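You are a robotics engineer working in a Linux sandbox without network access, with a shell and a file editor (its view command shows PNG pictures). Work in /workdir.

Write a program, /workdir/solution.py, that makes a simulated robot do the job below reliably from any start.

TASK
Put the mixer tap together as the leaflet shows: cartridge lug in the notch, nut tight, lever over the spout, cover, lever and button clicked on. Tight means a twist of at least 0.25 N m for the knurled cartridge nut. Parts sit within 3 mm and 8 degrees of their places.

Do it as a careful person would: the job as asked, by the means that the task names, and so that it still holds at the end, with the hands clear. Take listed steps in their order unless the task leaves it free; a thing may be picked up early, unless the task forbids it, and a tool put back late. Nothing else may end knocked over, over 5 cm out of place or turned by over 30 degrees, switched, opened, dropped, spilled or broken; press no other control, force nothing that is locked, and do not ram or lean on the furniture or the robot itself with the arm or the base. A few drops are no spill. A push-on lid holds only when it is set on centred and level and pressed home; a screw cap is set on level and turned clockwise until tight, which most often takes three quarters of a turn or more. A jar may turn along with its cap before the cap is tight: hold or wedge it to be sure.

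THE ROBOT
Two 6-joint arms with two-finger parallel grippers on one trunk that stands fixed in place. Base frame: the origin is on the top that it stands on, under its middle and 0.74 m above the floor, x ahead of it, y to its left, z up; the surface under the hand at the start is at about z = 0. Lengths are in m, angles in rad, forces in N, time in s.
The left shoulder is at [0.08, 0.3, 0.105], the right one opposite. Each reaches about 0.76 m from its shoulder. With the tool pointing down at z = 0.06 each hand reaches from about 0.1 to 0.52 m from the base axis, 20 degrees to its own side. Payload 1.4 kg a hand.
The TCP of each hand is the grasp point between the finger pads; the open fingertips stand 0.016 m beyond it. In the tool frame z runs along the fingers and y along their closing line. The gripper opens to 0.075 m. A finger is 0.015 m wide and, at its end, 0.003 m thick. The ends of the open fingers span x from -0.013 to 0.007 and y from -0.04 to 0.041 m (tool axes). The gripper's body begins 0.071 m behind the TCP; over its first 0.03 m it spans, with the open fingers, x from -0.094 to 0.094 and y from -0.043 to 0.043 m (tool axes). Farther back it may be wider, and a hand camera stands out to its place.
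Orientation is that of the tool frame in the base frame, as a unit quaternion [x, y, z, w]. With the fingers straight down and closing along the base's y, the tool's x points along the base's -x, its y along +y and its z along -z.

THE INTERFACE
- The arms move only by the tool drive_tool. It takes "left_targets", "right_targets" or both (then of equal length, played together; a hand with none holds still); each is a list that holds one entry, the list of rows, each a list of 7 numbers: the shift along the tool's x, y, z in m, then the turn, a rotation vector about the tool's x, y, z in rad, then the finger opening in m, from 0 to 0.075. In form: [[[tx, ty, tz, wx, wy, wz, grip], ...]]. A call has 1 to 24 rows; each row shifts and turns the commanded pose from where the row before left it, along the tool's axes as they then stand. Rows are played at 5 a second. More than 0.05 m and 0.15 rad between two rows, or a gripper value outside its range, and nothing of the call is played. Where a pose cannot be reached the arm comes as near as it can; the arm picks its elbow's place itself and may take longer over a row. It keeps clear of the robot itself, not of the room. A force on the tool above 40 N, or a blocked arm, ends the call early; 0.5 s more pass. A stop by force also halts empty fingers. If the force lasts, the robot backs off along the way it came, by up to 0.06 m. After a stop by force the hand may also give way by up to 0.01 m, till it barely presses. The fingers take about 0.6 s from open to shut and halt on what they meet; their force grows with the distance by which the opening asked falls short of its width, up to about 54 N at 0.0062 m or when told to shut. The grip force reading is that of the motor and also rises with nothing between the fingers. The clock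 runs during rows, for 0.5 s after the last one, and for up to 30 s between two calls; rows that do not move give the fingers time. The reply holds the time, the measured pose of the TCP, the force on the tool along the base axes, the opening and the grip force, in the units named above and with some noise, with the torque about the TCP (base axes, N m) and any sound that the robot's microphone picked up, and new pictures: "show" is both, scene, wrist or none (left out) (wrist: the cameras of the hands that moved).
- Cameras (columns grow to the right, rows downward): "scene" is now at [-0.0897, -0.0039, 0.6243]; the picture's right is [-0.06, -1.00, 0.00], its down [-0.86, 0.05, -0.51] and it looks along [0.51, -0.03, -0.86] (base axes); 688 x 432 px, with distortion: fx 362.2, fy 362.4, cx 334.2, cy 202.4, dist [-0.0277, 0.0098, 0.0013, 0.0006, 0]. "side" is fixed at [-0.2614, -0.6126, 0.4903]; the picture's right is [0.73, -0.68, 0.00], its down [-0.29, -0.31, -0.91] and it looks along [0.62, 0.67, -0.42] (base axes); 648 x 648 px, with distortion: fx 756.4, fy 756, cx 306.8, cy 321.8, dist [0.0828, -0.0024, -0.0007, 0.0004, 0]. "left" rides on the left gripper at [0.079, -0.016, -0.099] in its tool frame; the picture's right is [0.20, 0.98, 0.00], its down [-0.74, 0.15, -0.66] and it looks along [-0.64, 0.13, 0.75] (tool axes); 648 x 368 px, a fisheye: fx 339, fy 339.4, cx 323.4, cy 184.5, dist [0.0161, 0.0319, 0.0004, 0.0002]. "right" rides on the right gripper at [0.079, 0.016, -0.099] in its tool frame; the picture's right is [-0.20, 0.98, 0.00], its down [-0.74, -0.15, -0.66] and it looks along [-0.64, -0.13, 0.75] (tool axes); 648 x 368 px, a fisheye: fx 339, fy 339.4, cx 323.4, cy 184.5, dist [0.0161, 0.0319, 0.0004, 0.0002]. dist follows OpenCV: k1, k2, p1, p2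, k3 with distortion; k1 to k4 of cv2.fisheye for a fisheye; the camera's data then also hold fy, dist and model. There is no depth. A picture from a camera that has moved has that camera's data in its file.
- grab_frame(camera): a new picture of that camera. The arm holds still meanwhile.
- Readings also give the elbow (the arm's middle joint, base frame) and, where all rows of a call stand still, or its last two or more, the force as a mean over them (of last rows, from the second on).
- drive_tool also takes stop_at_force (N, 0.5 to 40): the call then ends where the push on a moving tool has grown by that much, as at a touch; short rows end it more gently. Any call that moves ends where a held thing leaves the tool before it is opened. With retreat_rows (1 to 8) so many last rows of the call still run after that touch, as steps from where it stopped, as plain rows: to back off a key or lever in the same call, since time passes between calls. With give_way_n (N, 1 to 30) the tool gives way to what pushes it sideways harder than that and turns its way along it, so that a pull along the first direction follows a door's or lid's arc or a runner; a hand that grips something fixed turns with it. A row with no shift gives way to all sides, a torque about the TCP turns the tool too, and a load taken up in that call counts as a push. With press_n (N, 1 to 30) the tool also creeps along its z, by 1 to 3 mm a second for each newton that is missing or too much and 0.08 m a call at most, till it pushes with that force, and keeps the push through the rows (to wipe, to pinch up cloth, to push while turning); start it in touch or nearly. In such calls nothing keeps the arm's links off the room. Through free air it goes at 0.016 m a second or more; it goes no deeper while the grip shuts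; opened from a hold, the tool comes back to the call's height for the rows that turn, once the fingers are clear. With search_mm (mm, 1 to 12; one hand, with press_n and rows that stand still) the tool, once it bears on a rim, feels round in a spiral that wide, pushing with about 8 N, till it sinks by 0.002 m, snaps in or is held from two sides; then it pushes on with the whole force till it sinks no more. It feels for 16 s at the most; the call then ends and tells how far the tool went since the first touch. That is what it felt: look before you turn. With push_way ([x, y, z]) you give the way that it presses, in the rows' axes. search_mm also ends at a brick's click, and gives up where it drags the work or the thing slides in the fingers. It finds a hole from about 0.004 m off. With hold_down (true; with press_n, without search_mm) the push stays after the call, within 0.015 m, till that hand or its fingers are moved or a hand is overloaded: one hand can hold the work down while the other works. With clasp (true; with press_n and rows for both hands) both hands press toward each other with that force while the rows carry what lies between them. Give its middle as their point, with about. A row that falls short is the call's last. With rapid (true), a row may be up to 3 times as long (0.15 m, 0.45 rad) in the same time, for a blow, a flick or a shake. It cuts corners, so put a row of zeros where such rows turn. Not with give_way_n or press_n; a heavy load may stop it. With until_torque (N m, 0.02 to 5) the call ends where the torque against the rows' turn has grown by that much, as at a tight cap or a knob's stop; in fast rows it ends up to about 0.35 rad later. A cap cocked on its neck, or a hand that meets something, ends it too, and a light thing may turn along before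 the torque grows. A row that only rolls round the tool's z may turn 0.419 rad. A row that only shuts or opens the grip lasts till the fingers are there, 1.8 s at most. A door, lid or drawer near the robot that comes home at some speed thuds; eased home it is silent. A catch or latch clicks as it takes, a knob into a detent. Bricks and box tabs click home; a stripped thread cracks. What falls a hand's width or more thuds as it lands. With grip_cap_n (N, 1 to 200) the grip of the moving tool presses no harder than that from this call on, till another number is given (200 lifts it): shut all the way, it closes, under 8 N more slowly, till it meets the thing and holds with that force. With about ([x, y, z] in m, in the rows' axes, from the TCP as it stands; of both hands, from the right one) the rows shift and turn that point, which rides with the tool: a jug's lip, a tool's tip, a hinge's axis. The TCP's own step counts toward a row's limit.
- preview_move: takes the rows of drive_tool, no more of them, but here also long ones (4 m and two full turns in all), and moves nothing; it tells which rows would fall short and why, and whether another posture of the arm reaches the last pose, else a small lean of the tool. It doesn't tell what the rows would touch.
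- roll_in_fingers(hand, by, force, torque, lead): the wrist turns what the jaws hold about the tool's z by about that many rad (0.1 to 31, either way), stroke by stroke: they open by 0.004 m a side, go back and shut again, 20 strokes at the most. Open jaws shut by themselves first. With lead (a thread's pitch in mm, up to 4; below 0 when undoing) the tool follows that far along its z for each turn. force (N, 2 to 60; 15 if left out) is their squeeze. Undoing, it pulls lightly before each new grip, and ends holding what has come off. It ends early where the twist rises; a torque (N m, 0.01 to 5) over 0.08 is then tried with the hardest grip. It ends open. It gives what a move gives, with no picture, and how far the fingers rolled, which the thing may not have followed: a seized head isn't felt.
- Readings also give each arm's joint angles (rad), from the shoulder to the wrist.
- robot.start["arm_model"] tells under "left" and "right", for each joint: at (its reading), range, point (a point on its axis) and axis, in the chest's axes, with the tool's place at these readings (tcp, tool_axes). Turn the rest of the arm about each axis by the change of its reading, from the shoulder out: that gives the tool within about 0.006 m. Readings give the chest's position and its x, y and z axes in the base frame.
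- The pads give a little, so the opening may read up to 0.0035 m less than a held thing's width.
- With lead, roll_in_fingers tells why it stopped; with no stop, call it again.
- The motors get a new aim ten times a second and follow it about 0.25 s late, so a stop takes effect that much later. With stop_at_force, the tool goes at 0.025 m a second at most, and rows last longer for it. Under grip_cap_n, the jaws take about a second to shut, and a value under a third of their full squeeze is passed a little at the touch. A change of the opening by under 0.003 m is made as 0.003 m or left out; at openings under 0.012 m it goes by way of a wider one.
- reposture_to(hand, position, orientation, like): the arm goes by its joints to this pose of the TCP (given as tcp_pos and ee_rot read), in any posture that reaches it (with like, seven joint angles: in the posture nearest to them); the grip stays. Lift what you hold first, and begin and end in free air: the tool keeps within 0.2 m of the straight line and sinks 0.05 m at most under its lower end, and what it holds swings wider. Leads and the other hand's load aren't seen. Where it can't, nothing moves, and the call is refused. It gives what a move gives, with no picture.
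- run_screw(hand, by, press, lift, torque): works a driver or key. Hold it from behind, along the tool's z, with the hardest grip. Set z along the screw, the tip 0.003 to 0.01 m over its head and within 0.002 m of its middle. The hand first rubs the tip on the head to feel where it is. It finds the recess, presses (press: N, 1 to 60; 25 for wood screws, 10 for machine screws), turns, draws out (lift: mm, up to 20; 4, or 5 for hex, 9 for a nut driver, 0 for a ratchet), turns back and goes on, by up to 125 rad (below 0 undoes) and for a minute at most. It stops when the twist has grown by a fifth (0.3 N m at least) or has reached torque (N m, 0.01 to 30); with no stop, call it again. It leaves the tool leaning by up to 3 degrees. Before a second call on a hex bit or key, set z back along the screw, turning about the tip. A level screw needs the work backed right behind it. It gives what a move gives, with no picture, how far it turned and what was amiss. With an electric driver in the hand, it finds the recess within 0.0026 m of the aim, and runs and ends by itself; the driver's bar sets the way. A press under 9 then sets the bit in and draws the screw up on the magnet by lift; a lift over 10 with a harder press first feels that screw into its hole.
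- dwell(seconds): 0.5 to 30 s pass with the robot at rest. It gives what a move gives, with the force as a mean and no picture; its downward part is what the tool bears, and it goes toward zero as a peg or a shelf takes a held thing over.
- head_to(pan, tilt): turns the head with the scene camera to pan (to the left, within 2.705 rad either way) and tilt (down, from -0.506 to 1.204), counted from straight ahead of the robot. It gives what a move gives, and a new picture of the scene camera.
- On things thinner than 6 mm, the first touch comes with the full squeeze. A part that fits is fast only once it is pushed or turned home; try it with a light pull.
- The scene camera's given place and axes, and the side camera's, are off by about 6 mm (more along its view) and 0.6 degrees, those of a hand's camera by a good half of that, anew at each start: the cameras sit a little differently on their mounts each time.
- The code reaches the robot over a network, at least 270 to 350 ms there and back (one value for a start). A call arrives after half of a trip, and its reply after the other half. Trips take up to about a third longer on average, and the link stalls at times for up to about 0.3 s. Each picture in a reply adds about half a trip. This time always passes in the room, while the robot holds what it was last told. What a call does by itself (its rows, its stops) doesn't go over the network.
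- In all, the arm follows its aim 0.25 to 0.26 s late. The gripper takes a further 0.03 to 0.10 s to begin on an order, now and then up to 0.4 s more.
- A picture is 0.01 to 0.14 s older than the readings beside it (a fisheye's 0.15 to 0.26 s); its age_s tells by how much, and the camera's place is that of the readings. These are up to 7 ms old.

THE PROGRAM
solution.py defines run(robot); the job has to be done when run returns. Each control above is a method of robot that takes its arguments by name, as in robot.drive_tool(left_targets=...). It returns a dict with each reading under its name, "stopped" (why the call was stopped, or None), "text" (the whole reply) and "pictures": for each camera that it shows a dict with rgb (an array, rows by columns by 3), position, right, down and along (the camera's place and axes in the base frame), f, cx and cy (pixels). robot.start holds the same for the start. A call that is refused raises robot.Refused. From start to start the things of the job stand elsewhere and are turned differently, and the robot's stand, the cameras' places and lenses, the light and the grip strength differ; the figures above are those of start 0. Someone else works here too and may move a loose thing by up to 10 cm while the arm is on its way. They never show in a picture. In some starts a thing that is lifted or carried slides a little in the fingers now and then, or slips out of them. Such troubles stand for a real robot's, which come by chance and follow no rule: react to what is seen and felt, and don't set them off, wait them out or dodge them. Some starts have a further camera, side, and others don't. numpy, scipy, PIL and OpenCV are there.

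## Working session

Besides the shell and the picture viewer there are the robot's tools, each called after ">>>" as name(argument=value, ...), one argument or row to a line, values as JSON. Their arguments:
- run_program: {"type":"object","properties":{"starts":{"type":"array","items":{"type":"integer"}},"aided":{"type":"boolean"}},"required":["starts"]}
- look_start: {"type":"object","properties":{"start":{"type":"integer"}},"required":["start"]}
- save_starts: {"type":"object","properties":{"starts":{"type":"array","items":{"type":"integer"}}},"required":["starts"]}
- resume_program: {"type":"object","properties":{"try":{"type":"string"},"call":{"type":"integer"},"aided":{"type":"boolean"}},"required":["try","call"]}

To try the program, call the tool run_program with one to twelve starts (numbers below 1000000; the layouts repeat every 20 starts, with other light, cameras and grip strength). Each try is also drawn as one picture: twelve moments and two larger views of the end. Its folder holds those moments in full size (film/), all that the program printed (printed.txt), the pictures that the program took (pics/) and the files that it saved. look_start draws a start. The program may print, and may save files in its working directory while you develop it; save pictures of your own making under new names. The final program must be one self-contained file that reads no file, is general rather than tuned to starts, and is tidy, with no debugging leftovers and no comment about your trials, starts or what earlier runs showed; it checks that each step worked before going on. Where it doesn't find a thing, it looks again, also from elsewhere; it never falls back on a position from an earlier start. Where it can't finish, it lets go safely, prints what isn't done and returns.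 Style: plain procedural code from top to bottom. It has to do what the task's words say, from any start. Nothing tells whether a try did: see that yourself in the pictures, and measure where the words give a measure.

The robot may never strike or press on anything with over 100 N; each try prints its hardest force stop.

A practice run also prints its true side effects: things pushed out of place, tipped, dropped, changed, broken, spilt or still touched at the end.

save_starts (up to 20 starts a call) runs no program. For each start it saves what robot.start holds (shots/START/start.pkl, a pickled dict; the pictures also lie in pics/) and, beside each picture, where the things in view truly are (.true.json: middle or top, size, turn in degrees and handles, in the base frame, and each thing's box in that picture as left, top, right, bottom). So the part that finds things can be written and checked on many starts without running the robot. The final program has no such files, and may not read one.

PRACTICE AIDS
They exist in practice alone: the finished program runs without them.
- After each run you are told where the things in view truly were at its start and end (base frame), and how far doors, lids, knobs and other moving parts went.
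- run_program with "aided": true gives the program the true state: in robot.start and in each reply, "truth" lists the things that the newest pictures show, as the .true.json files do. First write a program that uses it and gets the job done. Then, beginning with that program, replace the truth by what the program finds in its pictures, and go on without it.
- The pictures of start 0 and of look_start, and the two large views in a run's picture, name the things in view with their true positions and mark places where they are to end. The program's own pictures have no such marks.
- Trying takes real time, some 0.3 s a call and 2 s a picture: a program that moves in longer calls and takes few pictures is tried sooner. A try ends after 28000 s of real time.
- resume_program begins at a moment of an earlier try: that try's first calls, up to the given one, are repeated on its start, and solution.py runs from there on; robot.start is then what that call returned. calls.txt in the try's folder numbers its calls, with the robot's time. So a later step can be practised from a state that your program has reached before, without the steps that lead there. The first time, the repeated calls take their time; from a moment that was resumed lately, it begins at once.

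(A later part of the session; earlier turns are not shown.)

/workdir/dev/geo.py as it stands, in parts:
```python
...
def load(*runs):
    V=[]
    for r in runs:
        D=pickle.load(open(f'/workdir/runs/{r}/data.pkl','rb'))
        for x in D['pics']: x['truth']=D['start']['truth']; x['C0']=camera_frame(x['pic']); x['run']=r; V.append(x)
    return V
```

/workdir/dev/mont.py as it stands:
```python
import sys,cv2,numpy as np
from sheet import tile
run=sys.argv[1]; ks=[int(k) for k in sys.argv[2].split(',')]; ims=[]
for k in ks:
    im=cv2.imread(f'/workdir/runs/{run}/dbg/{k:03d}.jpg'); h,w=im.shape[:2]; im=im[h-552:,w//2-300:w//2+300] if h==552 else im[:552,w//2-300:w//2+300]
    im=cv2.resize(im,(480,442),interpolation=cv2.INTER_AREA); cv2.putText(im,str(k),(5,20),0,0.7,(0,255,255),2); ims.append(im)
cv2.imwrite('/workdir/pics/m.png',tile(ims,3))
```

>>> run_program(
  starts=[112,113,114,115,116,117,118,119,120,121,122,123],
  aided=false,
)

```text
start 112: the program ran to its end; ended at 835 s after 476 calls; force stops 0; side effects: none; picture: runs/030_start112/film.png
truly, at the start (base frame, m): tap body middle [0.287, -0.015, 0.056], turned 166.0 degrees; seal plate middle [0.185, 0.185, 0.011], turned -90.0 degrees; tap cartridge middle [0.26, 0.253, 0.034], turned -180.0 degrees; waste rod middle [0.36, -0.305, 0.053], turned -90.0 degrees; knurled cartridge nut middle [0.35, 0.19, 0.017], turned -90.0 degrees; dome cover middle [0.345, -0.22, 0.024], turned -90.0 degrees; tap lever middle [0.217, -0.225, 0.021], turned -90.0 degrees; lever button middle [0.21, -0.305, 0.011], turned -90.0 degrees; green lever tray middle [0.27, -0.26, 0.02], turned -90.0 degrees; green cartridge tray middle [0.27, 0.22, 0.006], turned -90.0 degrees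; mixer tap leaflet middle [0.517, -0.02, 0.133], turned -90.0 degrees
truly, at the end (base frame, m): tap body middle [0.287, -0.015, 0.056], turned 166.0 degrees; seal plate middle [0.281, -0.038, 0.09], turned -165.0 degrees; tap cartridge middle [0.282, -0.04, 0.125], turned 163.0 degrees; waste rod middle [0.271, -0.081, 0.083], turned 30.0 degrees; knurled cartridge nut middle [0.281, -0.039, 0.116], turned -49.0 degrees; dome cover middle [0.281, -0.039, 0.119], turned 17.0 degrees; tap lever middle [0.289, -0.007, 0.154], turned 167.0 degrees; lever button middle [0.282, -0.038, 0.169], turned -104.0 degrees; green lever tray middle [0.27, -0.26, 0.02], turned -90.0 degrees; green cartridge tray middle [0.27, 0.22, 0.006], turned -90.0 degrees
c219 nut turns 2.98 twist 0.52
c309 TROUBLE fit_part lever no grip on the lever leads to the tap
c431 CAUGHT rod [0. 0.] rel [-40.7  -2.4  75.4] 
c476 == end: sim 835s real 1159s cpu 61s pics 81

start 113: the program ran to its end; ended at 1302 s after 845 calls; force stops 0; side effects: none; picture: runs/030_start113/film.png
truly, at the start (base frame, m): tap body middle [0.368, 0.007, 0.056], turned -90.0 degrees; seal plate middle [0.285, 0.185, 0.011], turned -90.0 degrees; tap cartridge middle [0.36, 0.253, 0.034], turned -180.0 degrees; waste rod middle [0.46, -0.305, 0.053], turned -90.0 degrees; knurled cartridge nut middle [0.45, 0.19, 0.017], turned -90.0 degrees; dome cover middle [0.445, -0.22, 0.024], turned -90.0 degrees; tap lever middle [0.317, -0.225, 0.021], turned -90.0 degrees; lever button middle [0.31, -0.305, 0.011], turned -90.0 degrees; green lever tray middle [0.37, -0.26, 0.02], turned -90.0 degrees; green cartridge tray middle [0.37, 0.22, 0.006], turned -90.0 degrees; mixer tap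 leaflet middle [0.617, -0.02, 0.133], turned -90.0 degrees; blue sleeve tray middle [0.57, 0.484, -0.189], turned -90.0 degrees
truly, at the end (base frame, m): tap body middle [0.368, 0.007, 0.056], turned -90.0 degrees; seal plate middle [0.392, 0.007, 0.09], turned -126.0 degrees; tap cartridge middle [0.393, 0.007, 0.125], turned -91.0 degrees; waste rod middle [0.436, 0.007, 0.083], turned -22.0 degrees; knurled cartridge nut middle [0.392, 0.007, 0.116], turned -43.0 degrees; dome cover middle [0.392, 0.007, 0.119], turned 28.0 degrees; tap lever middle [0.359, 0.006, 0.154], turned -90.0 degrees; lever button middle [0.392, 0.007, 0.169], turned -98.0 degrees; green lever tray middle [0.37, -0.26, 0.02], turned -90.0 degrees; green cartridge tray middle [0.37, 0.22, 0.006], turned -90.0 degrees
c42 CAUGHT seal [0. 0.] rel [ -2.6   2.5 119.7] 
c136 ! drive_tool stopped in row 6 (left hand): the held thing left the tool; the commanded pose is now the measured one
c137 LOSE nut [0.451, 0.189, 0.047] yaw -156 tilt 0 pic 27
c137 TROUBLE fit_part nut the nut slipped out of the fingers
c141 found nut [0.452, 0.19, 0.005] yaw 143 tilt 0 
c387 nut turns 2.98 twist 0.65
c416 SLID cover [ 3.   0.1 -1.1 -0.1  4.3  0.1] 0.74 pic 56
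c481 SLID lever [-0.7 -0.3  1.3 -1.5 -2.5 -3.1] 0.73 pic 62
c553 CAUGHT button [0. 0.] rel [ -1.7  -1.8 174.9] 
c561 SLID button [ 2.9  0.1 -1.1 -0.1  3.9  0.2] 0.71 pic 72
c588 CAUGHT button [0. 0.] rel [ -0.4  -0.2 168.9] 
c609 CAUGHT button [1.3 0.8] rel [ -1.3  -1.7 168.8] 
c640 CAUGHT button [-1.3 -0.8] rel [  0.7   0.2 168.8] 
c663 CAUGHT button [-0.7  1.1] rel [  0.4  -2.1 169. ] 
c686 CAUGHT button [ 0.7 -1.1] rel [ -0.7   0.9 168.6] 
c712 CAUGHT button [2.6 1.6] rel [ -3.3  -2.5 168.4] 
c740 CAUGHT button [-2.6 -1.6] rel [  2.    1.8 166.4] 
c759 CAUGHT button [0.7 2.2] rel [ -0.6  -2.9 168.3] 
c845 == end: sim 1302s real 1776s cpu 52s pics 84

start 114: the program ran to its end; ended at 980 s after 549 calls; force stops 0; side effects: none; picture: runs/030_start114/film.png
truly, at the start (base frame, m): tap body middle [0.256, -0.029, 0.056], turned -115.0 degrees; seal plate middle [0.181, 0.186, 0.011], turned -90.0 degrees; tap cartridge middle [0.256, 0.254, 0.034], turned 180.0 degrees; waste rod middle [0.36, -0.305, 0.053], turned -90.0 degrees; knurled cartridge nut middle [0.346, 0.191, 0.017], turned -90.0 degrees; dome cover middle [0.345, -0.22, 0.024], turned -90.0 degrees; tap lever middle [0.217, -0.225, 0.021], turned -90.0 degrees; lever button middle [0.21, -0.305, 0.011], turned -90.0 degrees; green lever tray middle [0.27, -0.26, 0.02], turned -90.0 degrees; green cartridge tray middle [0.266, 0.221, 0.006], turned -90.0 degrees; mixer tap leaflet middle [0.517, -0.02, 0.133], turned -90.0 degrees
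truly, at the end (base frame, m): tap body middle [0.256, -0.028, 0.056], turned -115.0 degrees; seal plate middle [0.278, -0.038, 0.09], turned -171.0 degrees; tap cartridge middle [0.279, -0.04, 0.125], turned -116.0 degrees; waste rod middle [0.319, -0.057, 0.083], turned -44.0 degrees; knurled cartridge nut middle [0.278, -0.039, 0.116], turned -25.0 degrees; dome cover middle [0.278, -0.039, 0.119], turned 20.0 degrees; tap lever middle [0.248, -0.026, 0.154], turned -114.0 degrees; lever button middle [0.277, -0.039, 0.169], turned 36.0 degrees; green lever tray middle [0.27, -0.26, 0.02], turned -90.0 degrees; green cartridge tray middle [0.266, 0.221, 0.006], turned -90.0 degrees
c18 LOSE lever [0.25, -0.226, 0.005] yaw 180 tilt 0 pic 6
c22 found lever [0.25, -0.226, 0.005] yaw -179 tilt 0 
c80 ! drive_tool heard: thud | stopped in row 9 (left hand): the held thing left the tool; the commanded pose is now the measured one
c81 LOSE cartridge [0.332, 0.154, 0.14] yaw 133 tilt 9 pic 20
c81 TROUBLE fit_part cartridge the cartridge slipped out of the fingers
c89 found cartridge [0.317, 0.277, 0.023] yaw -113 tilt 86 
c121 TROUBLE fit_part cartridge no grip on the cartridge leads to the tap
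c129 LOSE cartridge [0.296, -0.29, 0.005] yaw 100 tilt 0 pic 31
c129 found cartridge [0.287, -0.318, 0.005] yaw 166 tilt 0 
c129 TROUBLE fit_part cartridge the cartridge is not where it was
c311 nut turns 2.98 twist 0.54
c549 == end: sim 980s real 1331s cpu 67s pics 92

start 115: the program ran to its end; ended at 1008 s after 618 calls; force stops 0; side effects: none; picture: runs/030_start115/film.png
truly, at the start (base frame, m): tap body middle [0.3, -0.039, 0.056], turned -79.0 degrees; seal plate middle [0.185, 0.185, 0.011], turned -90.0 degrees; tap cartridge middle [0.26, 0.253, 0.034], turned -180.0 degrees; waste rod middle [0.36, -0.305, 0.053], turned -90.0 degrees; knurled cartridge nut middle [0.35, 0.19, 0.017], turned -90.0 degrees; dome cover middle [0.345, -0.22, 0.024], turned -90.0 degrees; tap lever middle [0.217, -0.225, 0.021], turned -90.0 degrees; lever button middle [0.21, -0.305, 0.011], turned -90.0 degrees; green lever tray middle [0.27, -0.26, 0.02], turned -90.0 degrees; green cartridge tray middle [0.27, 0.22, 0.006], turned -90.0 degrees; mixer tap leaflet middle [0.517, -0.02, 0.133], turned -90.0 degrees
truly, at the end (base frame, m): tap body middle [0.3, -0.039, 0.056], turned -79.0 degrees; seal plate middle [0.324, -0.035, 0.09], turned -160.0 degrees; tap cartridge middle [0.325, -0.034, 0.125], turned -78.0 degrees; waste rod middle [0.367, -0.027, 0.083], turned -19.0 degrees; knurled cartridge nut middle [0.324, -0.034, 0.116], turned -19.0 degrees; dome cover middle [0.324, -0.034, 0.119], turned -16.0 degrees; tap lever middle [0.292, -0.041, 0.154], turned -79.0 degrees; lever button middle [0.324, -0.034, 0.169], turned -124.0 degrees; green lever tray middle [0.27, -0.26, 0.02], turned -90.0 degrees; green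 cartridge tray middle [0.27, 0.22, 0.006], turned -90.0 degrees
c378 nut turns 2.98 twist 0.64
c618 == end: sim 1008s real 1466s cpu 43s pics 75

start 116: the program ran to its end; ended at 771 s after 458 calls; force stops 0; side effects: none; picture: runs/030_start116/film.png
truly, at the start (base frame, m): tap body middle [0.26, -0.147, 0.056], turned -80.0 degrees; seal plate middle [0.185, 0.085, 0.011], turned -90.0 degrees; tap cartridge middle [0.26, 0.153, 0.034], turned -180.0 degrees; waste rod middle [0.36, -0.405, 0.053], turned -90.0 degrees; knurled cartridge nut middle [0.35, 0.09, 0.017], turned -90.0 degrees; dome cover middle [0.345, -0.32, 0.024], turned -90.0 degrees; tap lever middle [0.217, -0.325, 0.021], turned -90.0 degrees; lever button middle [0.21, -0.405, 0.011], turned -90.0 degrees; green lever tray middle [0.27, -0.36, 0.02], turned -90.0 degrees; mixer tap leaflet middle [0.517, -0.12, 0.133], turned -90.0 degrees; green cartridge tray middle [0.27, 0.12, 0.006], turned -90.0 degrees
truly, at the end (base frame, m): tap body middle [0.26, -0.147, 0.056], turned -80.0 degrees; seal plate middle [0.283, -0.144, 0.09], turned -88.0 degrees; tap cartridge middle [0.285, -0.143, 0.125], turned -79.0 degrees; waste rod middle [0.326, -0.134, 0.083], turned -20.0 degrees; knurled cartridge nut middle [0.283, -0.143, 0.116], turned -48.0 degrees; dome cover middle [0.283, -0.143, 0.119], turned 10.0 degrees; tap lever middle [0.251, -0.149, 0.154], turned -80.0 degrees; lever button middle [0.283, -0.144, 0.169], turned -82.0 degrees; green lever tray middle [0.27, -0.36, 0.02], turned -90.0 degrees; mixer tap leaflet middle [0.517, -0.12, 0.133], turned -90.0 degrees
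c237 nut turns 2.99 twist 0.7
c458 == end: sim 771s real 1066s cpu 42s pics 74

start 117: the program ran to its end; ended at 1083 s after 431 calls; force stops 0; side effects: none; picture: runs/030_start117/film.png
truly, at the start (base frame, m): tap body middle [0.314, -0.034, 0.056], turned -97.0 degrees; seal plate middle [0.235, 0.135, 0.011], turned -90.0 degrees; tap cartridge middle [0.31, 0.203, 0.034], turned -180.0 degrees; waste rod middle [0.41, -0.355, 0.053], turned -90.0 degrees; knurled cartridge nut middle [0.4, 0.14, 0.017], turned -90.0 degrees; dome cover middle [0.395, -0.27, 0.024], turned -90.0 degrees; tap lever middle [0.267, -0.275, 0.021], turned -90.0 degrees; lever button middle [0.26, -0.355, 0.011], turned -90.0 degrees; green lever tray middle [0.32, -0.31, 0.02], turned -90.0 degrees; green cartridge tray middle [0.32, 0.17, 0.006], turned -90.0 degrees; mixer tap leaflet middle [0.567, -0.07, 0.133], turned -90.0 degrees
truly, at the end (base frame, m): tap body middle [0.314, -0.034, 0.056], turned -97.0 degrees; seal plate middle [0.339, -0.037, 0.09], turned -81.0 degrees; tap cartridge middle [0.34, -0.038, 0.125], turned -100.0 degrees; waste rod middle [0.41, -0.355, 0.053], turned -90.0 degrees; knurled cartridge nut middle [0.338, -0.037, 0.12], turned 174.0 degrees; dome cover middle [0.395, -0.27, 0.024], turned -90.0 degrees; tap lever middle [0.267, -0.275, 0.021], turned -90.0 degrees; lever button middle [0.26, -0.355, 0.011], turned -90.0 degrees; green lever tray middle [0.32, -0.31, 0.02], turned -90.0 degrees; green cartridge tray middle [0.32, 0.17, 0.006], turned -90.0 degrees
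found cartridge [0.254, 0.228, 0.005] yaw 87 tilt 0 
c160 found rod [0.409, -0.355, 0.005] yaw 121 tilt 0 
c218 LOSE rod [0.41, -0.356, 0.005] yaw 121 tilt 0 pic 59
c221 LOSE tap [0.339, -0.037, -0.0] yaw 172 tilt 0 pic 60
c231 TROUBLE fit_part nut the tap is not to be found
c232 found tap [0.339, -0.037, -0.0] yaw 173 tilt 0 
c234 found rod [0.26, -0.359, 0.005] yaw -81 tilt 0 
c238 LOSE rod [0.26, -0.359, 0.005] yaw -81 tilt 0 pic 66
c238 found rod [0.41, -0.356, 0.005] yaw 139 tilt 0 
c306 LOSE tap [0.339, -0.037, 0.0] yaw 173 tilt 0 pic 80
c306 TROUBLE screw_nut the tap is not where it was
c307 found tap [0.339, -0.037, -0.0] yaw 173 tilt 0 
c315 LOSE tap [0.339, -0.037, 0.0] yaw 173 tilt 0 pic 84
c315 TROUBLE screw_nut the tap is not where it was
c316 found tap [0.339, -0.037, 0.0] yaw 173 tilt 0 
c324 LOSE tap [0.339, -0.037, 0.0] yaw 173 tilt 0 pic 88
c324 TROUBLE screw_nut the tap is not where it was
c325 found tap [0.339, -0.037, -0.0] yaw 173 tilt 0 
c339 LOSE tap [0.339, -0.037, 0.0] yaw 173 tilt 0 pic 93
c339 TROUBLE screw_nut the tap is not where it was
c340 found tap [0.339, -0.037, 0.0] yaw 173 tilt 0 
c348 LOSE tap [0.339, -0.037, 0.0] yaw 173 tilt 0 pic 97
c348 TROUBLE screw_nut the tap is not where it was
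c349 found tap [0.339, -0.037, -0.0] yaw 173 tilt 0 
c358 LOSE tap [0.339, -0.037, 0.0] yaw 173 tilt 0 pic 101
c358 TROUBLE screw_nut the tap is not where it was
c359 found tap [0.339, -0.037, 0.0] yaw 173 tilt 0 
c367 LOSE tap [0.339, -0.037, 0.0] yaw 173 tilt 0 pic 105
c367 TROUBLE screw_nut the tap is not where it was
c371 found tap [0.339, -0.037, 0.0] yaw 173 tilt 0 
c379 LOSE tap [0.339, -0.037, 0.0] yaw 173 tilt 0 pic 110
c379 TROUBLE screw_nut the tap is not where it was
c383 found tap [0.339, -0.037, 0.0] yaw 172 tilt 0 
c392 LOSE tap [0.339, -0.037, 0.0] yaw 172 tilt 0 pic 115
c392 TROUBLE screw_nut the tap is not where it was
c393 found tap [0.339, -0.037, 0.0] yaw 173 tilt 0 
c404 LOSE tap [0.339, -0.037, 0.0] yaw 173 tilt 0 pic 119
c404 TROUBLE screw_nut the tap is not where it was
c408 found tap [0.339, -0.037, 0.0] yaw 173 tilt 0 
c417 LOSE tap [0.339, -0.037, 0.0] yaw 173 tilt 0 pic 124
c417 TROUBLE screw_nut the tap is not where it was
c421 found tap [0.339, -0.037, 0.0] yaw 173 tilt 0 
c429 LOSE tap [0.339, -0.037, 0.0] yaw 172 tilt 0 pic 129
c429 TROUBLE screw_nut the tap is not where it was
Not done: nut, cover, lever, button, rod, since the tap is not where it was.
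c431 == end: sim 1083s real 1122s cpu 130s pics 130

start 118: the program ran to its end; ended at 839 s after 512 calls; force stops 0; side effects: none; picture: runs/030_start118/film.png
truly, at the start (base frame, m): tap body middle [0.242, -0.019, 0.056], turned -60.0 degrees; seal plate middle [0.185, 0.185, 0.011], turned -90.0 degrees; tap cartridge middle [0.26, 0.253, 0.034], turned -180.0 degrees; waste rod middle [0.36, -0.305, 0.053], turned -90.0 degrees; knurled cartridge nut middle [0.35, 0.19, 0.017], turned -90.0 degrees; dome cover middle [0.345, -0.22, 0.024], turned -90.0 degrees; tap lever middle [0.217, -0.225, 0.021], turned -90.0 degrees; lever button middle [0.21, -0.305, 0.011], turned -90.0 degrees; green lever tray middle [0.27, -0.26, 0.02], turned -90.0 degrees; green cartridge tray middle [0.27, 0.22, 0.006], turned -90.0 degrees; mixer tap leaflet middle [0.517, -0.02, 0.133], turned -90.0 degrees
truly, at the end (base frame, m): tap body middle [0.242, -0.019, 0.056], turned -60.0 degrees; seal plate middle [0.262, -0.006, 0.09], turned -157.0 degrees; tap cartridge middle [0.264, -0.006, 0.125], turned -62.0 degrees; waste rod middle [0.301, 0.015, 0.083], turned -7.0 degrees; knurled cartridge nut middle [0.263, -0.007, 0.116], turned -12.0 degrees; dome cover middle [0.263, -0.007, 0.119], turned 36.0 degrees; tap lever middle [0.234, -0.023, 0.154], turned -60.0 degrees; lever button middle [0.262, -0.007, 0.169], turned 62.0 degrees; green lever tray middle [0.27, -0.26, 0.02], turned -90.0 degrees; green cartridge tray middle [0.27, 0.22, 0.006], turned -90.0 degrees
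c326 nut turns 3.03 twist 0.7
c481 SLID rod [0. 0. 0. 0. 0. 0.] 0.00 pic 70
c512 == end: sim 839s real 1222s cpu 46s pics 74

start 119: the program ran to its end; ended at 817 s after 473 calls; force stops 0; side effects: none; picture: runs/030_start119/film.png
truly, at the start (base frame, m): tap body middle [0.356, -0.025, 0.056], turned 16.0 degrees; seal plate middle [0.285, 0.185, 0.011], turned -90.0 degrees; tap cartridge middle [0.36, 0.253, 0.034], turned -180.0 degrees; waste rod middle [0.46, -0.305, 0.053], turned -90.0 degrees; knurled cartridge nut middle [0.45, 0.19, 0.017], turned -90.0 degrees; dome cover middle [0.445, -0.22, 0.024], turned -90.0 degrees; tap lever middle [0.317, -0.225, 0.021], turned -90.0 degrees; lever button middle [0.31, -0.305, 0.011], turned -90.0 degrees; green lever tray middle [0.37, -0.26, 0.02], turned -90.0 degrees; green cartridge tray middle [0.37, 0.22, 0.006], turned -90.0 degrees; mixer tap leaflet middle [0.622, -0.032, 0.133], turned -90.0 degrees
truly, at the end (base frame, m): tap body middle [0.356, -0.025, 0.056], turned 16.0 degrees; seal plate middle [0.349, -0.001, 0.09], turned -103.0 degrees; tap cartridge middle [0.349, 0.0, 0.125], turned 16.0 degrees; waste rod middle [0.337, 0.04, 0.083], turned 59.0 degrees; knurled cartridge nut middle [0.349, -0.002, 0.116], turned -26.0 degrees; dome cover middle [0.349, -0.002, 0.119], turned -38.0 degrees; tap lever middle [0.359, -0.032, 0.154], turned 17.0 degrees; lever button middle [0.349, -0.001, 0.169], turned -79.0 degrees; green lever tray middle [0.37, -0.26, 0.02], turned -90.0 degrees; green cartridge tray middle [0.37, 0.22, 0.006], turned -90.0 degrees
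c229 nut turns 2.97 twist 0.56
c399 ! drive_tool stopped in row 5 (right hand): the held thing left the tool; the commanded pose is now the measured one
c400 LOSE rod [0.458, -0.307, 0.053] yaw -177 tilt 0 pic 70
c400 TROUBLE fit_part rod the rod slipped out of the fingers
c406 found rod [0.462, -0.308, 0.005] yaw 134 tilt 0 
c427 SLID rod [0. 0. 0. 0. 0. 0.] 0.00 pic 79
c473 == end: sim 817s real 1147s cpu 53s pics 83

start 120: the program ran to its end; ended at 794 s after 469 calls; force stops 0; side effects: none; picture: runs/030_start120/film.png
truly, at the start (base frame, m): tap body middle [0.25, -0.007, 0.056], turned -28.0 degrees; seal plate middle [0.185, 0.185, 0.011], turned -90.0 degrees; tap cartridge middle [0.26, 0.253, 0.034], turned -180.0 degrees; waste rod middle [0.36, -0.305, 0.053], turned -90.0 degrees; knurled cartridge nut middle [0.35, 0.19, 0.017], turned -90.0 degrees; dome cover middle [0.345, -0.22, 0.024], turned -90.0 degrees; tap lever middle [0.217, -0.225, 0.021], turned -90.0 degrees; lever button middle [0.21, -0.305, 0.011], turned -90.0 degrees; green lever tray middle [0.27, -0.26, 0.02], turned -90.0 degrees; green cartridge tray middle [0.27, 0.22, 0.006], turned -90.0 degrees; mixer tap leaflet middle [0.517, -0.02, 0.133], turned -90.0 degrees
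truly, at the end (base frame, m): tap body middle [0.25, -0.007, 0.056], turned -28.0 degrees; seal plate middle [0.262, 0.015, 0.09], turned -173.0 degrees; tap cartridge middle [0.263, 0.016, 0.125], turned -29.0 degrees; waste rod middle [0.283, 0.053, 0.083], turned 32.0 degrees; knurled cartridge nut middle [0.261, 0.015, 0.116], turned -42.0 degrees; dome cover middle [0.261, 0.015, 0.119], turned 48.0 degrees; tap lever middle [0.247, -0.014, 0.154], turned -27.0 degrees; lever button middle [0.262, 0.015, 0.169], turned -125.0 degrees; green lever tray middle [0.27, -0.26, 0.02], turned -90.0 degrees; green cartridge tray middle [0.27, 0.22, 0.006], turned -90.0 degrees
c121 SLID nut [ 0.8  0.   4.1  0.2  0.3 -0.2] 0.71 pic 28
c239 nut turns 2.98 twist 0.62
c315 SLID lever [-1.2 -0.2  1.3  0.2 -5.6 -1.3] 0.73 pic 56
c404 ! drive_tool stopped in row 6 (right hand): the held thing left the tool; the commanded pose is now the measured one
c405 LOSE rod [0.363, -0.305, 0.052] yaw 137 tilt 0 pic 67
c405 TROUBLE fit_part rod the rod slipped out of the fingers
c409 found rod [0.363, -0.306, 0.005] yaw -176 tilt 0 
c469 == end: sim 794s real 1090s cpu 52s pics 79

start 121: the program ran to its end; ended at 775 s after 470 calls; force stops 0; side effects: none; picture: runs/030_start121/film.png
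truly, at the start (base frame, m): tap body middle [0.234, 0.001, 0.056], turned -71.0 degrees; seal plate middle [0.185, 0.185, 0.011], turned -90.0 degrees; tap cartridge middle [0.26, 0.253, 0.034], turned -180.0 degrees; waste rod middle [0.36, -0.305, 0.053], turned -90.0 degrees; knurled cartridge nut middle [0.35, 0.19, 0.017], turned -90.0 degrees; dome cover middle [0.345, -0.22, 0.024], turned -90.0 degrees; tap lever middle [0.217, -0.225, 0.021], turned -90.0 degrees; lever button middle [0.21, -0.305, 0.011], turned -90.0 degrees; green lever tray middle [0.27, -0.26, 0.02], turned -90.0 degrees; green cartridge tray middle [0.27, 0.22, 0.006], turned -90.0 degrees; mixer tap leaflet middle [0.517, -0.02, 0.133], turned -90.0 degrees; globe bulb middle [0.382, -0.564, -0.15], turned -90.0 degrees; blue bulb tray middle [0.47, -0.524, -0.184], turned -90.0 degrees
truly, at the end (base frame, m): tap body middle [0.234, 0.001, 0.056], turned -71.0 degrees; seal plate middle [0.257, 0.009, 0.09], turned -24.0 degrees; tap cartridge middle [0.259, 0.009, 0.125], turned -74.0 degrees; waste rod middle [0.298, 0.023, 0.083], turned -13.0 degrees; knurled cartridge nut middle [0.257, 0.008, 0.116], turned -2.0 degrees; dome cover middle [0.257, 0.008, 0.119], turned 61.0 degrees; tap lever middle [0.227, -0.002, 0.154], turned -72.0 degrees; lever button middle [0.258, 0.009, 0.169], turned -113.0 degrees; green lever tray middle [0.27, -0.26, 0.02], turned -90.0 degrees; green cartridge tray middle [0.27, 0.22, 0.006], turned -90.0 degrees
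c261 nut turns 2.99 twist 0.56
c470 == end: sim 775s real 1113s cpu 44s pics 73

start 122: the program ran to its end; ended at 935 s after 569 calls; force stops 0; side effects: none; picture: runs/030_start122/film.png
truly, at the start (base frame, m): tap body middle [0.286, -0.004, 0.056], turned -74.0 degrees; seal plate middle [0.235, 0.185, 0.011], turned -90.0 degrees; tap cartridge middle [0.31, 0.253, 0.034], turned -180.0 degrees; waste rod middle [0.41, -0.305, 0.053], turned -90.0 degrees; knurled cartridge nut middle [0.4, 0.19, 0.017], turned -90.0 degrees; dome cover middle [0.395, -0.22, 0.024], turned -90.0 degrees; tap lever middle [0.267, -0.225, 0.021], turned -90.0 degrees; lever button middle [0.26, -0.305, 0.011], turned -90.0 degrees; green lever tray middle [0.32, -0.26, 0.02], turned -90.0 degrees; green cartridge tray middle [0.32, 0.22, 0.006], turned -90.0 degrees; mixer tap leaflet middle [0.572, -0.006, 0.133], turned -90.0 degrees
truly, at the end (base frame, m): tap body middle [0.286, -0.004, 0.056], turned -74.0 degrees; seal plate middle [0.309, 0.002, 0.09], turned -144.0 degrees; tap cartridge middle [0.31, 0.002, 0.125], turned -73.0 degrees; waste rod middle [0.351, 0.015, 0.083], turned -17.0 degrees; knurled cartridge nut middle [0.309, 0.002, 0.116], turned -21.0 degrees; dome cover middle [0.309, 0.002, 0.119], turned 53.0 degrees; tap lever middle [0.278, -0.007, 0.154], turned -74.0 degrees; lever button middle [0.309, 0.002, 0.169], turned -66.0 degrees; green lever tray middle [0.32, -0.26, 0.02], turned -90.0 degrees; green cartridge tray middle [0.32, 0.22, 0.006], turned -90.0 degrees
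c336 nut turns 3.0 twist 0.57
c466 ! drive_tool right hand out of reach, approached as far as the arm can: row 1 (row 1: the arm would meet the robot's body; short by 0.02 m and 0.07 rad)
c466 TROUBLE fit_part button the right arm was stopped (out of reach)
c569 == end: sim 934s real 1300s cpu 51s pics 83

start 123: the program ran to its end; ended at 916 s after 557 calls; force stops 0; side effects: none; picture: runs/030_start123/film.png
truly, at the start (base frame, m): tap body middle [0.27, -0.02, 0.056], turned 105.0 degrees; seal plate middle [0.185, 0.185, 0.011], turned -90.0 degrees; tap cartridge middle [0.26, 0.253, 0.034], turned -180.0 degrees; waste rod middle [0.36, -0.305, 0.053], turned -90.0 degrees; knurled cartridge nut middle [0.35, 0.19, 0.017], turned -90.0 degrees; dome cover middle [0.345, -0.22, 0.024], turned -90.0 degrees; tap lever middle [0.217, -0.225, 0.021], turned -90.0 degrees; lever button middle [0.21, -0.305, 0.011], turned -90.0 degrees; green lever tray middle [0.27, -0.26, 0.02], turned -90.0 degrees; green cartridge tray middle [0.27, 0.22, 0.006], turned -90.0 degrees; mixer tap leaflet middle [0.517, -0.02, 0.133], turned -90.0 degrees
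truly, at the end (base frame, m): tap body middle [0.27, -0.02, 0.056], turned 105.0 degrees; seal plate middle [0.247, -0.026, 0.09], turned -169.0 degrees; tap cartridge middle [0.245, -0.026, 0.125], turned 102.0 degrees; waste rod middle [0.204, -0.037, 0.083], turned -5.0 degrees; knurled cartridge nut middle [0.247, -0.026, 0.116], turned -26.0 degrees; dome cover middle [0.247, -0.026, 0.119], turned 64.0 degrees; tap lever middle [0.278, -0.018, 0.154], turned 105.0 degrees; lever button middle [0.247, -0.026, 0.169], turned -104.0 degrees; green lever tray middle [0.27, -0.26, 0.02], turned -90.0 degrees; green cartridge tray middle [0.27, 0.22, 0.006], turned -90.0 degrees
c330 nut turns 3.03 twist 0.56
c414 TROUBLE fit_part lever no grip on the lever leads to the tap
c557 == end: sim 916s real 1349s cpu 52s pics 79
```

```bash
cd /workdir
cp -r src src_v030; grep "pic [0-9]* \(left\|right\|scene\)" runs/030_start117/log.txt | sed -n '1,24p;56,90p' | cut -c1-210; cd dev; python3 mont.py 030_start117 4,16,60,79,80,84
```

```text
c1   pic 0 scene 2.6s: 
c4   pic 1 left 3.9s: left tr 0.77/80
c7   pic 2 left 2.9s: left tr 0.82/34|right t 0.84/53|tap 0.74/255|seal 0.73/50|cartrid 0.76/24
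c9   pic 3 left 1.8s: left tr 0.83/66|right t 0.81/28|tap 0.68/160|seal 0.80/50|cartrid 0.71/122|nut 0.81/76|cover 0.68/106
c14   pic 4 right 2.2s: right t 0.83/58|tap 0.40/23|cover 0.57/147
c17   pic 5 right 1.9s: left tr 0.82/33|tap 0.56/250
c19   pic 6 right 2.1s: right t 0.83/55|cover 0.64/147
c20   pic 7 scene 0.1s: left tr 0.83/96|right t 0.85/74|tap 0.79/271|seal 0.77/50|cartrid 0.75/120|nut 0.84/76|cover 0.81/140|lever 0.79/140
c22   pic 8 right 0.8s: left tr 0.79/23|right t 0.80/56|tap 0.53/254|seal 0.77/41|cartrid 0.48/124|nut 0.71/15|cover 0.69/134|lever 0.69/138
c25   pic 9 right 0.7s: right t 0.82/63|cover 0.78/66|lever 0.65/122
c29   pic 10 right 0.8s: right t 0.82/73|tap 0.00/12|cover 0.63/116|lever 0.72/143
c33   pic 11 left 0.2s: left tr 0.82/75|seal 0.82/50|cartrid 0.72/118|nut 0.76/76
c36   pic 12 right 0.3s: right t 0.81/61|tap 0.45/21|cover 0.73/72|lever 0.75/131|rod 0.36/66
c39   pic 13 right 0.2s: left tr 0.81/28|right t 0.82/35|tap 0.54/220|nut 0.71/42
c42   pic 14 left 0.2s: left tr 0.80/76|tap 0.54/49|seal 0.79/26|cartrid 0.73/117|nut 0.65/24
c45   pic 15 right 0.2s: right t 0.79/67|cover 0.74/66|lever 0.71/139|rod 0.54/24
c47   pic 16 right 0.2s: right t 0.77/31|tap 0.47/232|cover 0.59/77|lever 0.75/19
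c49     pic 17 right 0.3s: left tr 0.81/60|tap 0.34/125|seal 0.79/50|cartrid 0.72/118|nut 0.81/23
c51     pic 18 right 0.4s: left tr 0.67/52|tap 0.30/90|seal 0.78/50|cartrid 0.64/115|nut 0.79/16
c55     pic 19 right 0.3s: left tr 0.82/60|tap 0.32/112|cartrid 0.61/55|seal 0.79/42
c57   pic 20 right 0.4s: left tr 0.84/64|tap 0.52/140|cartrid 0.68/124|nut 0.81/76|seal 0.73/42
c61     pic 21 right 0.4s: left tr 0.85/58|tap 0.54/133|cartrid 0.70/124|nut 0.82/76|seal 0.82/42
c83     pic 22 right 0.3s: left tr 0.85/62|tap 0.58/138|seal 0.83/31|cartrid 0.71/124|nut 0.82/76
c84   pic 23 scene 0.1s: left tr 0.82/96|right t 0.84/41|tap 0.80/271|seal 0.81/25|cartrid 0.79/119|nut 0.84/76|cover 0.80/108|lever 0.78/68
c206   pic 55 right 0.2s: right t 0.78/61|cover 0.60/125|lever 0.63/132
c208   pic 56 right 0.1s: right t 0.82/55|lever 0.70/137|rod 0.59/64
c211   pic 57 right 0.2s: right t 0.84/61|cover 0.49/144|lever 0.50/138
c215   pic 58 left 0.2s: left tr 0.79/67|nut 0.82/76
c218   pic 59 right 0.8s: right t 0.83/67|cover 0.74/67|lever 0.66/126|rod 0.30/66
c221   pic 60 right 1.1s: right t 0.77/65|tap 0.37/186|cartrid 0.24/47|cover 0.67/133|lever 0.69/31
c225   pic 61 left 1.1s: left tr 0.76/59|right t 0.69/39|nut 0.82/76|cover 0.67/79|lever 0.73/127
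c229   pic 62 right 0.9s: right t 0.79/64|cover 0.66/140|lever 0.65/140
c231   pic 63 right 1.0s: left tr 0.83/57|right t 0.80/43|nut 0.82/30|cover 0.67/136|lever 0.64/128
c232   pic 64 scene 1.2s: left tr 0.78/96|right t 0.82/41|nut 0.79/76|lever 0.75/118
c234   pic 65 right 0.8s: right t 0.83/64|cover 0.56/143|lever 0.67/137
c238   pic 66 right 0.9s: right t 0.80/57|cover 0.79/80|lever 0.63/96|rod 0.14/58
c241   pic 67 right 0.2s: left tr 0.82/49|right t 0.69/61|tap 0.47/79|cover 0.64/134|lever 0.61/138
c244   pic 68 left 0.1s: left tr 0.80/64|tap 0.59/74|nut 0.70/31
c247   pic 69 right 0.2s: right t 0.75/65|cover 0.62/138|lever 0.65/139
c251     pic 70 left 0.2s: left tr 0.78/46|right t 0.83/34|tap 0.59/182|nut 0.81/76|cover 0.70/115|rod 0.78/36
c253     pic 71 left 0.1s: left tr 0.72/36|right t 0.78/27|tap 0.57/99|nut 0.80/76|cover 0.67/105
c262     pic 72 left 0.2s: left tr 0.79/37|right t 0.62/11|tap 0.59/125|cover 0.68/79|rod 0.72/20|nut 0.82/63
c264   pic 73 left 0.2s: right t 0.85/70|tap 0.74/81|cartrid 0.70/75|cover 0.76/100|lever 0.68/142|button 0.67/65|rod 0.81/16|nut 0.77/63
c270     pic 74 left 0.3s: right t 0.84/72|tap 0.74/83|cartrid 0.63/57|cover 0.72/105|lever 0.68/142|button 0.65/65|rod 0.77/18|nut 0.79/63
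c278     pic 75 left 0.3s: right t 0.85/70|tap 0.69/93|cartrid 0.71/17|cover 0.79/67|lever 0.73/137|button 0.68/65|nut 0.78/55
c295     pic 76 left 0.2s: right t 0.84/84|tap 0.77/22|cartrid 0.79/43|nut 0.79/48|cover 0.77/93|lever 0.69/140|button 0.64/65
c296   pic 77 scene 0.1s: left tr 0.80/79|right t 0.84/83|tap 0.80/197|cartrid 0.79/50|nut 0.78/49|cover 0.80/140|lever 0.75/140|button 0.75/65|rod 0.81/64
c299   pic 78 right 0.2s: left tr 0.82/60|tap 0.38/46|cartrid 0.53/42|nut 0.74/51
c301   pic 79 right 0.2s: left tr 0.84/47|tap 0.44/87|cartrid 0.63/44|nut 0.73/55
c306   pic 80 right 1.0s: 
c307   pic 81 scene 1.1s: left tr 0.82/96|right t 0.83/36|cover 0.76/46|lever 0.77/12
c309   pic 82 right 0.2s: left tr 0.82/64|tap 0.40/47|cartrid 0.55/43|nut 0.74/56
c311   pic 83 right 0.2s: left tr 0.83/52|tap 0.44/88|cartrid 0.61/44|nut 0.71/48
c315   pic 84 right 1.0s: 
c316   pic 85 scene 1.1s: left tr 0.82/96|right t 0.83/35|cover 0.76/40
c318   pic 86 right 0.2s: left tr 0.84/62|tap 0.45/54|cartrid 0.58/43|nut 0.74/51
c320   pic 87 right 0.2s: left tr 0.84/52|tap 0.49/90|cartrid 0.64/44|nut 0.72/48
c324   pic 88 right 1.0s: 
c325   pic 89 scene 1.1s: left tr 0.82/96|right t 0.83/35|cover 0.76/42
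```

View /workdir/pics/m.png

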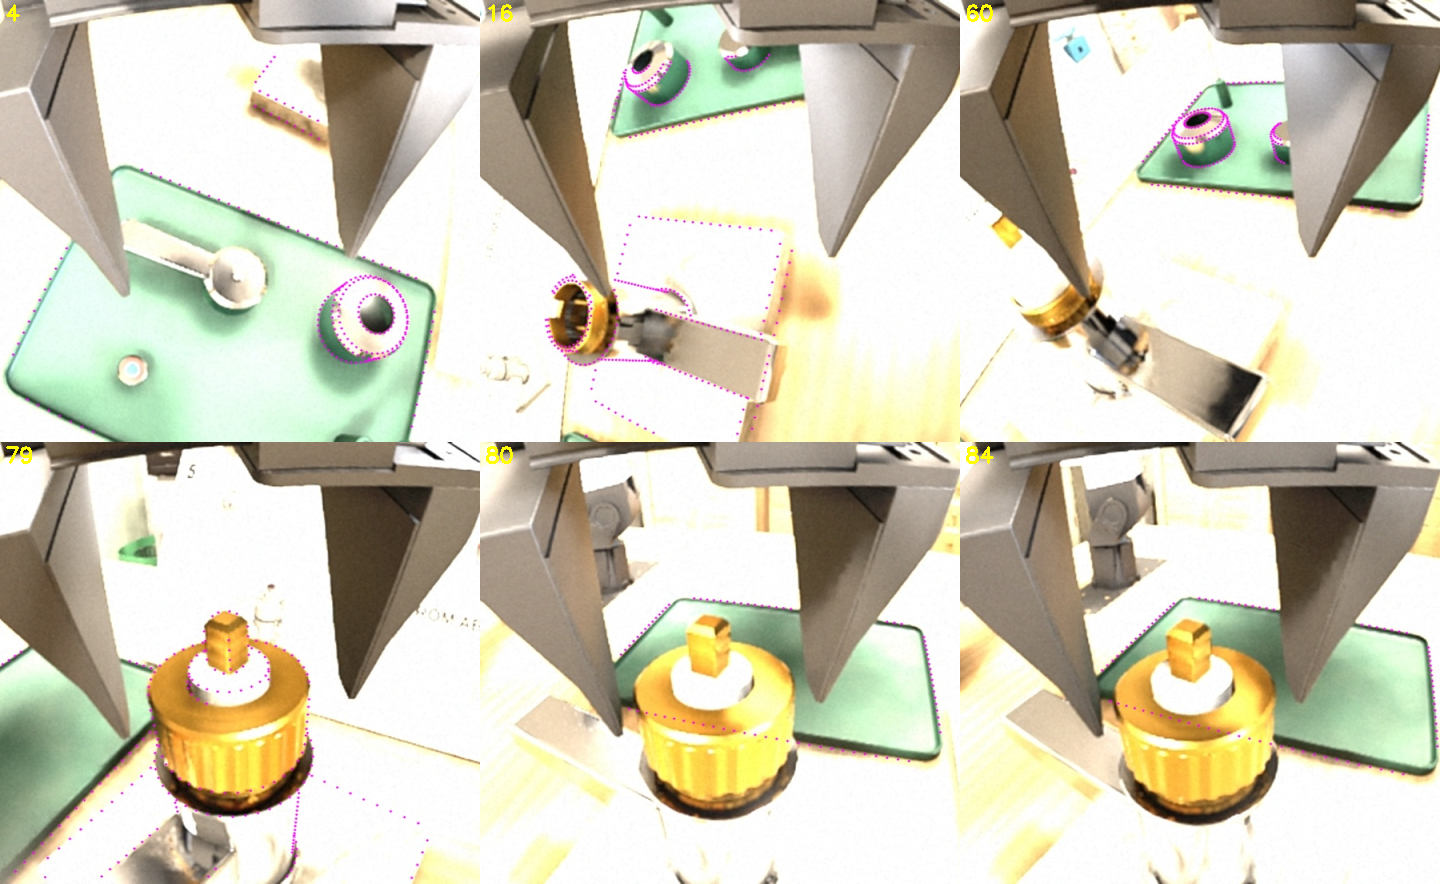

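```bash
cd /workdir; cat > dev/expo1.py <<'EOF'
import glob,pickle,numpy as np,sys
for run in sorted(sum((glob.glob(f'/workdir/runs/{r}_*') for r in sys.argv[1:]),[])):
    S={'left':[],'right':[],'scene':[]}
    for f in sorted(glob.glob(run+'/dbg/*.pkl'))[::3]:
        p=pickle.load(open(f,'rb')); a=p['picture']['rgb'][::4,::4]; S[p['camera']].append((np.median(a),(a.min(2)>=245).mean()*100))
    print(run.split('/')[-1],' | '.join(f"{c[0]} med {np.percentile(np.array(v)[:,0],[10,50,90]).round().astype(int).tolist()} sat {np.array(v)[:,1].mean():.0f}%" for c,v in S.items() if v))
EOF
python3 dev/expo1.py 026 027 030
```

```text
026_start16 l med [89, 100, 129] sat 0% | r med [101, 128, 147] sat 0% | s med [147, 148, 150] sat 0%
026_start3 l med [74, 104, 133] sat 0% | r med [94, 108, 128] sat 0% | s med [136, 136, 140] sat 2%
026_start44 l med [89, 100, 115] sat 0% | r med [107, 124, 135] sat 0% | s med [138, 138, 139] sat 1%
026_start46 l med [128, 149, 168] sat 1% | r med [120, 143, 158] sat 1% | s med [157, 158, 160] sat 0%
026_start47 l med [93, 104, 114] sat 0% | r med [91, 123, 136] sat 1% | s med [128, 128, 128] sat 0%
026_start51 l med [109, 123, 158] sat 0% | r med [132, 156, 181] sat 3% | s med [156, 160, 160] sat 0%
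026_start52 l med [82, 104, 137] sat 0% | r med [109, 128, 156] sat 1% | s med [161, 161, 163] sat 4%
026_start53 l med [96, 124, 146] sat 0% | r med [129, 148, 162] sat 0% | s med [144, 144, 144] sat 0%
026_start55 l med [108, 128, 154] sat 0% | r med [98, 131, 149] sat 0% | s med [151, 152, 153] sat 0%
026_start57 l med [104, 114, 138] sat 0% | r med [109, 141, 157] sat 1% | s med [134, 138, 141] sat 1%
026_start58 l med [87, 106, 116] sat 0% | r med [92, 116, 140] sat 0% | s med [108, 110, 114] sat 0%
026_start59 l med [105, 124, 143] sat 0% | r med [131, 154, 168] sat 2% | s med [141, 143, 145] sat 0%
027_start100 l med [94, 119, 134] sat 0% | r med [96, 114, 120] sat 0% | s med [134, 138, 143] sat 0%
027_start101 l med [91, 114, 128] sat 0% | r med [107, 124, 153] sat 0% | s med [158, 158, 158] sat 0%
027_start102 l med [79, 100, 114] sat 0% | r med [121, 138, 152] sat 0% | s med [143, 148, 148] sat 1%
027_start103 l med [95, 131, 138] sat 0% | r med [115, 128, 155] sat 0% | s med [146, 146, 147] sat 0%
027_start104 l med [90, 116, 133] sat 0% | r med [109, 136, 155] sat 1% | s med [142, 142, 145] sat 2%
027_start105 l med [104, 136, 166] sat 0% | r med [112, 128, 146] sat 0% | s med [156, 156, 157] sat 0%
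027_start106 l med [115, 132, 157] sat 0% | r med [108, 143, 177] sat 0% | s med [167, 170, 172] sat 3%
027_start107 l med [112, 128, 133] sat 0% | r med [103, 137, 163] sat 0% | s med [166, 166, 170] sat 1%
027_start108 l med [98, 129, 133] sat 0% | r med [101, 118, 151] sat 0% | s med [131, 133, 136] sat 0%
027_start109 l med [95, 132, 147] sat 0% | r med [105, 110, 129] sat 0% | s med [147, 148, 150] sat 0%
027_start110 l med [84, 103, 123] sat 0% | r med [86, 111, 133] sat 0% | s med [90, 91, 93] sat 0%
027_start111 l med [99, 127, 146] sat 0% | r med [104, 133, 155] sat 0% | s med [153, 156, 160] sat 1%
030_start112 l med [97, 118, 164] sat 0% | r med [98, 106, 131] sat 0% | s med [124, 126, 127] sat 0%
030_start113 l med [102, 130, 143] sat 0% | r med [128, 149, 169] sat 0% | s med [130, 130, 130] sat 0%
030_start114 l med [93, 117, 134] sat 0% | r med [104, 123, 148] sat 0% | s med [140, 144, 146] sat 1%
030_start115 l med [104, 136, 159] sat 0% | r med [112, 141, 154] sat 0% | s med [159, 162, 164] sat 0%
030_start116 l med [82, 106, 135] sat 0% | r med [98, 117, 142] sat 0% | s med [153, 154, 155] sat 0%
030_start117 l med [99, 112, 130] sat 0% | r med [250, 252, 253] sat 48% | s med [145, 146, 150] sat 1%
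030_start118 l med [98, 116, 137] sat 0% | r med [90, 130, 146] sat 0% | s med [141, 146, 148] sat 2%
030_start119 l med [103, 129, 142] sat 0% | r med [117, 137, 155] sat 0% | s med [142, 144, 147] sat 1%
030_start120 l med [71, 106, 112] sat 0% | r med [91, 115, 140] sat 0% | s med [142, 142, 144] sat 2%
030_start121 l med [87, 130, 143] sat 1% | r med [101, 122, 150] sat 0% | s med [130, 132, 134] sat 1%
030_start122 l med [88, 118, 132] sat 0% | r med [110, 126, 141] sat 0% | s med [143, 145, 147] sat 1%
030_start123 l med [91, 109, 134] sat 0% | r med [120, 130, 152] sat 1% | s med [157, 159, 161] sat 2%
```

>>> save_starts(
  starts=[200,201,202,203,204,205,206,207,208,209,210,211,212,213,214,215,216,217,218,219],
)

```text
shots/200: start.pkl, pics/000_scene.true.json, pics/000_right.true.json, pics/000_left.true.json, pics/000_side.true.json
shots/201: start.pkl, pics/000_scene.true.json, pics/000_right.true.json, pics/000_left.true.json, pics/000_side.true.json
shots/202: start.pkl, pics/000_scene.true.json, pics/000_right.true.json, pics/000_left.true.json, pics/000_side.true.json
shots/203: start.pkl, pics/000_scene.true.json, pics/000_right.true.json, pics/000_left.true.json, pics/000_side.true.json
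shots/204: start.pkl, pics/000_scene.true.json, pics/000_right.true.json, pics/000_left.true.json, pics/000_side.true.json
shots/205: start.pkl, pics/000_scene.true.json, pics/000_right.true.json, pics/000_left.true.json, pics/000_side.true.json
shots/206: start.pkl, pics/000_scene.true.json, pics/000_right.true.json, pics/000_left.true.json, pics/000_side.true.json
shots/207: start.pkl, pics/000_scene.true.json, pics/000_right.true.json, pics/000_left.true.json, pics/000_side.true.json
shots/208: start.pkl, pics/000_scene.true.json, pics/000_right.true.json, pics/000_left.true.json, pics/000_side.true.json
shots/209: start.pkl, pics/000_scene.true.json, pics/000_right.true.json, pics/000_left.true.json, pics/000_side.true.json
shots/210: start.pkl, pics/000_scene.true.json, pics/000_right.true.json, pics/000_left.true.json, pics/000_side.true.json
shots/211: start.pkl, pics/000_scene.true.json, pics/000_right.true.json, pics/000_left.true.json, pics/000_side.true.json
shots/212: start.pkl, pics/000_scene.true.json, pics/000_right.true.json, pics/000_left.true.json, pics/000_side.true.json
shots/213: start.pkl, pics/000_scene.true.json, pics/000_right.true.json, pics/000_left.true.json, pics/000_side.true.json
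shots/214: start.pkl, pics/000_scene.true.json, pics/000_right.true.json, pics/000_left.true.json, pics/000_side.true.json
shots/215: start.pkl, pics/000_scene.true.json, pics/000_right.true.json, pics/000_left.true.json, pics/000_side.true.json
shots/216: start.pkl, pics/000_scene.true.json, pics/000_right.true.json, pics/000_left.true.json, pics/000_side.true.json
shots/217: start.pkl, pics/000_scene.true.json, pics/000_right.true.json, pics/000_left.true.json, pics/000_side.true.json
shots/218: start.pkl, pics/000_scene.true.json, pics/000_right.true.json, pics/000_left.true.json, pics/000_side.true.json
shots/219: start.pkl, pics/000_scene.true.json, pics/000_right.true.json, pics/000_left.true.json, pics/000_side.true.json
```

>>> save_starts(
  starts=[220,221,222,223,224,225,226,227,228,229,230,231,232,233,234,235,236,237,238,239],
)

```text
shots/220: start.pkl, pics/000_scene.true.json, pics/000_right.true.json, pics/000_left.true.json, pics/000_side.true.json
shots/221: start.pkl, pics/000_scene.true.json, pics/000_right.true.json, pics/000_left.true.json, pics/000_side.true.json
shots/222: start.pkl, pics/000_scene.true.json, pics/000_right.true.json, pics/000_left.true.json, pics/000_side.true.json
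shots/223: start.pkl, pics/000_scene.true.json, pics/000_right.true.json, pics/000_left.true.json, pics/000_side.true.json
shots/224: start.pkl, pics/000_scene.true.json, pics/000_right.true.json, pics/000_left.true.json, pics/000_side.true.json
shots/225: start.pkl, pics/000_scene.true.json, pics/000_right.true.json, pics/000_left.true.json, pics/000_side.true.json
shots/226: start.pkl, pics/000_scene.true.json, pics/000_right.true.json, pics/000_left.true.json, pics/000_side.true.json
shots/227: start.pkl, pics/000_scene.true.json, pics/000_right.true.json, pics/000_left.true.json, pics/000_side.true.json
shots/228: start.pkl, pics/000_scene.true.json, pics/000_right.true.json, pics/000_left.true.json, pics/000_side.true.json
shots/229: start.pkl, pics/000_scene.true.json, pics/000_right.true.json, pics/000_left.true.json, pics/000_side.true.json
shots/230: start.pkl, pics/000_scene.true.json, pics/000_right.true.json, pics/000_left.true.json, pics/000_side.true.json
shots/231: start.pkl, pics/000_scene.true.json, pics/000_right.true.json, pics/000_left.true.json, pics/000_side.true.json
shots/232: start.pkl, pics/000_scene.true.json, pics/000_right.true.json, pics/000_left.true.json, pics/000_side.true.json
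shots/233: start.pkl, pics/000_scene.true.json, pics/000_right.true.json, pics/000_left.true.json, pics/000_side.true.json
shots/234: start.pkl, pics/000_scene.true.json, pics/000_right.true.json, pics/000_left.true.json, pics/000_side.true.json
shots/235: start.pkl, pics/000_scene.true.json, pics/000_right.true.json, pics/000_left.true.json, pics/000_side.true.json
shots/236: start.pkl, pics/000_scene.true.json, pics/000_right.true.json, pics/000_left.true.json, pics/000_side.true.json
shots/237: start.pkl, pics/000_scene.true.json, pics/000_right.true.json, pics/000_left.true.json, pics/000_side.true.json
shots/238: start.pkl, pics/000_scene.true.json, pics/000_right.true.json, pics/000_left.true.json, pics/000_side.true.json
shots/239: start.pkl, pics/000_scene.true.json, pics/000_right.true.json, pics/000_left.true.json, pics/000_side.true.json
```

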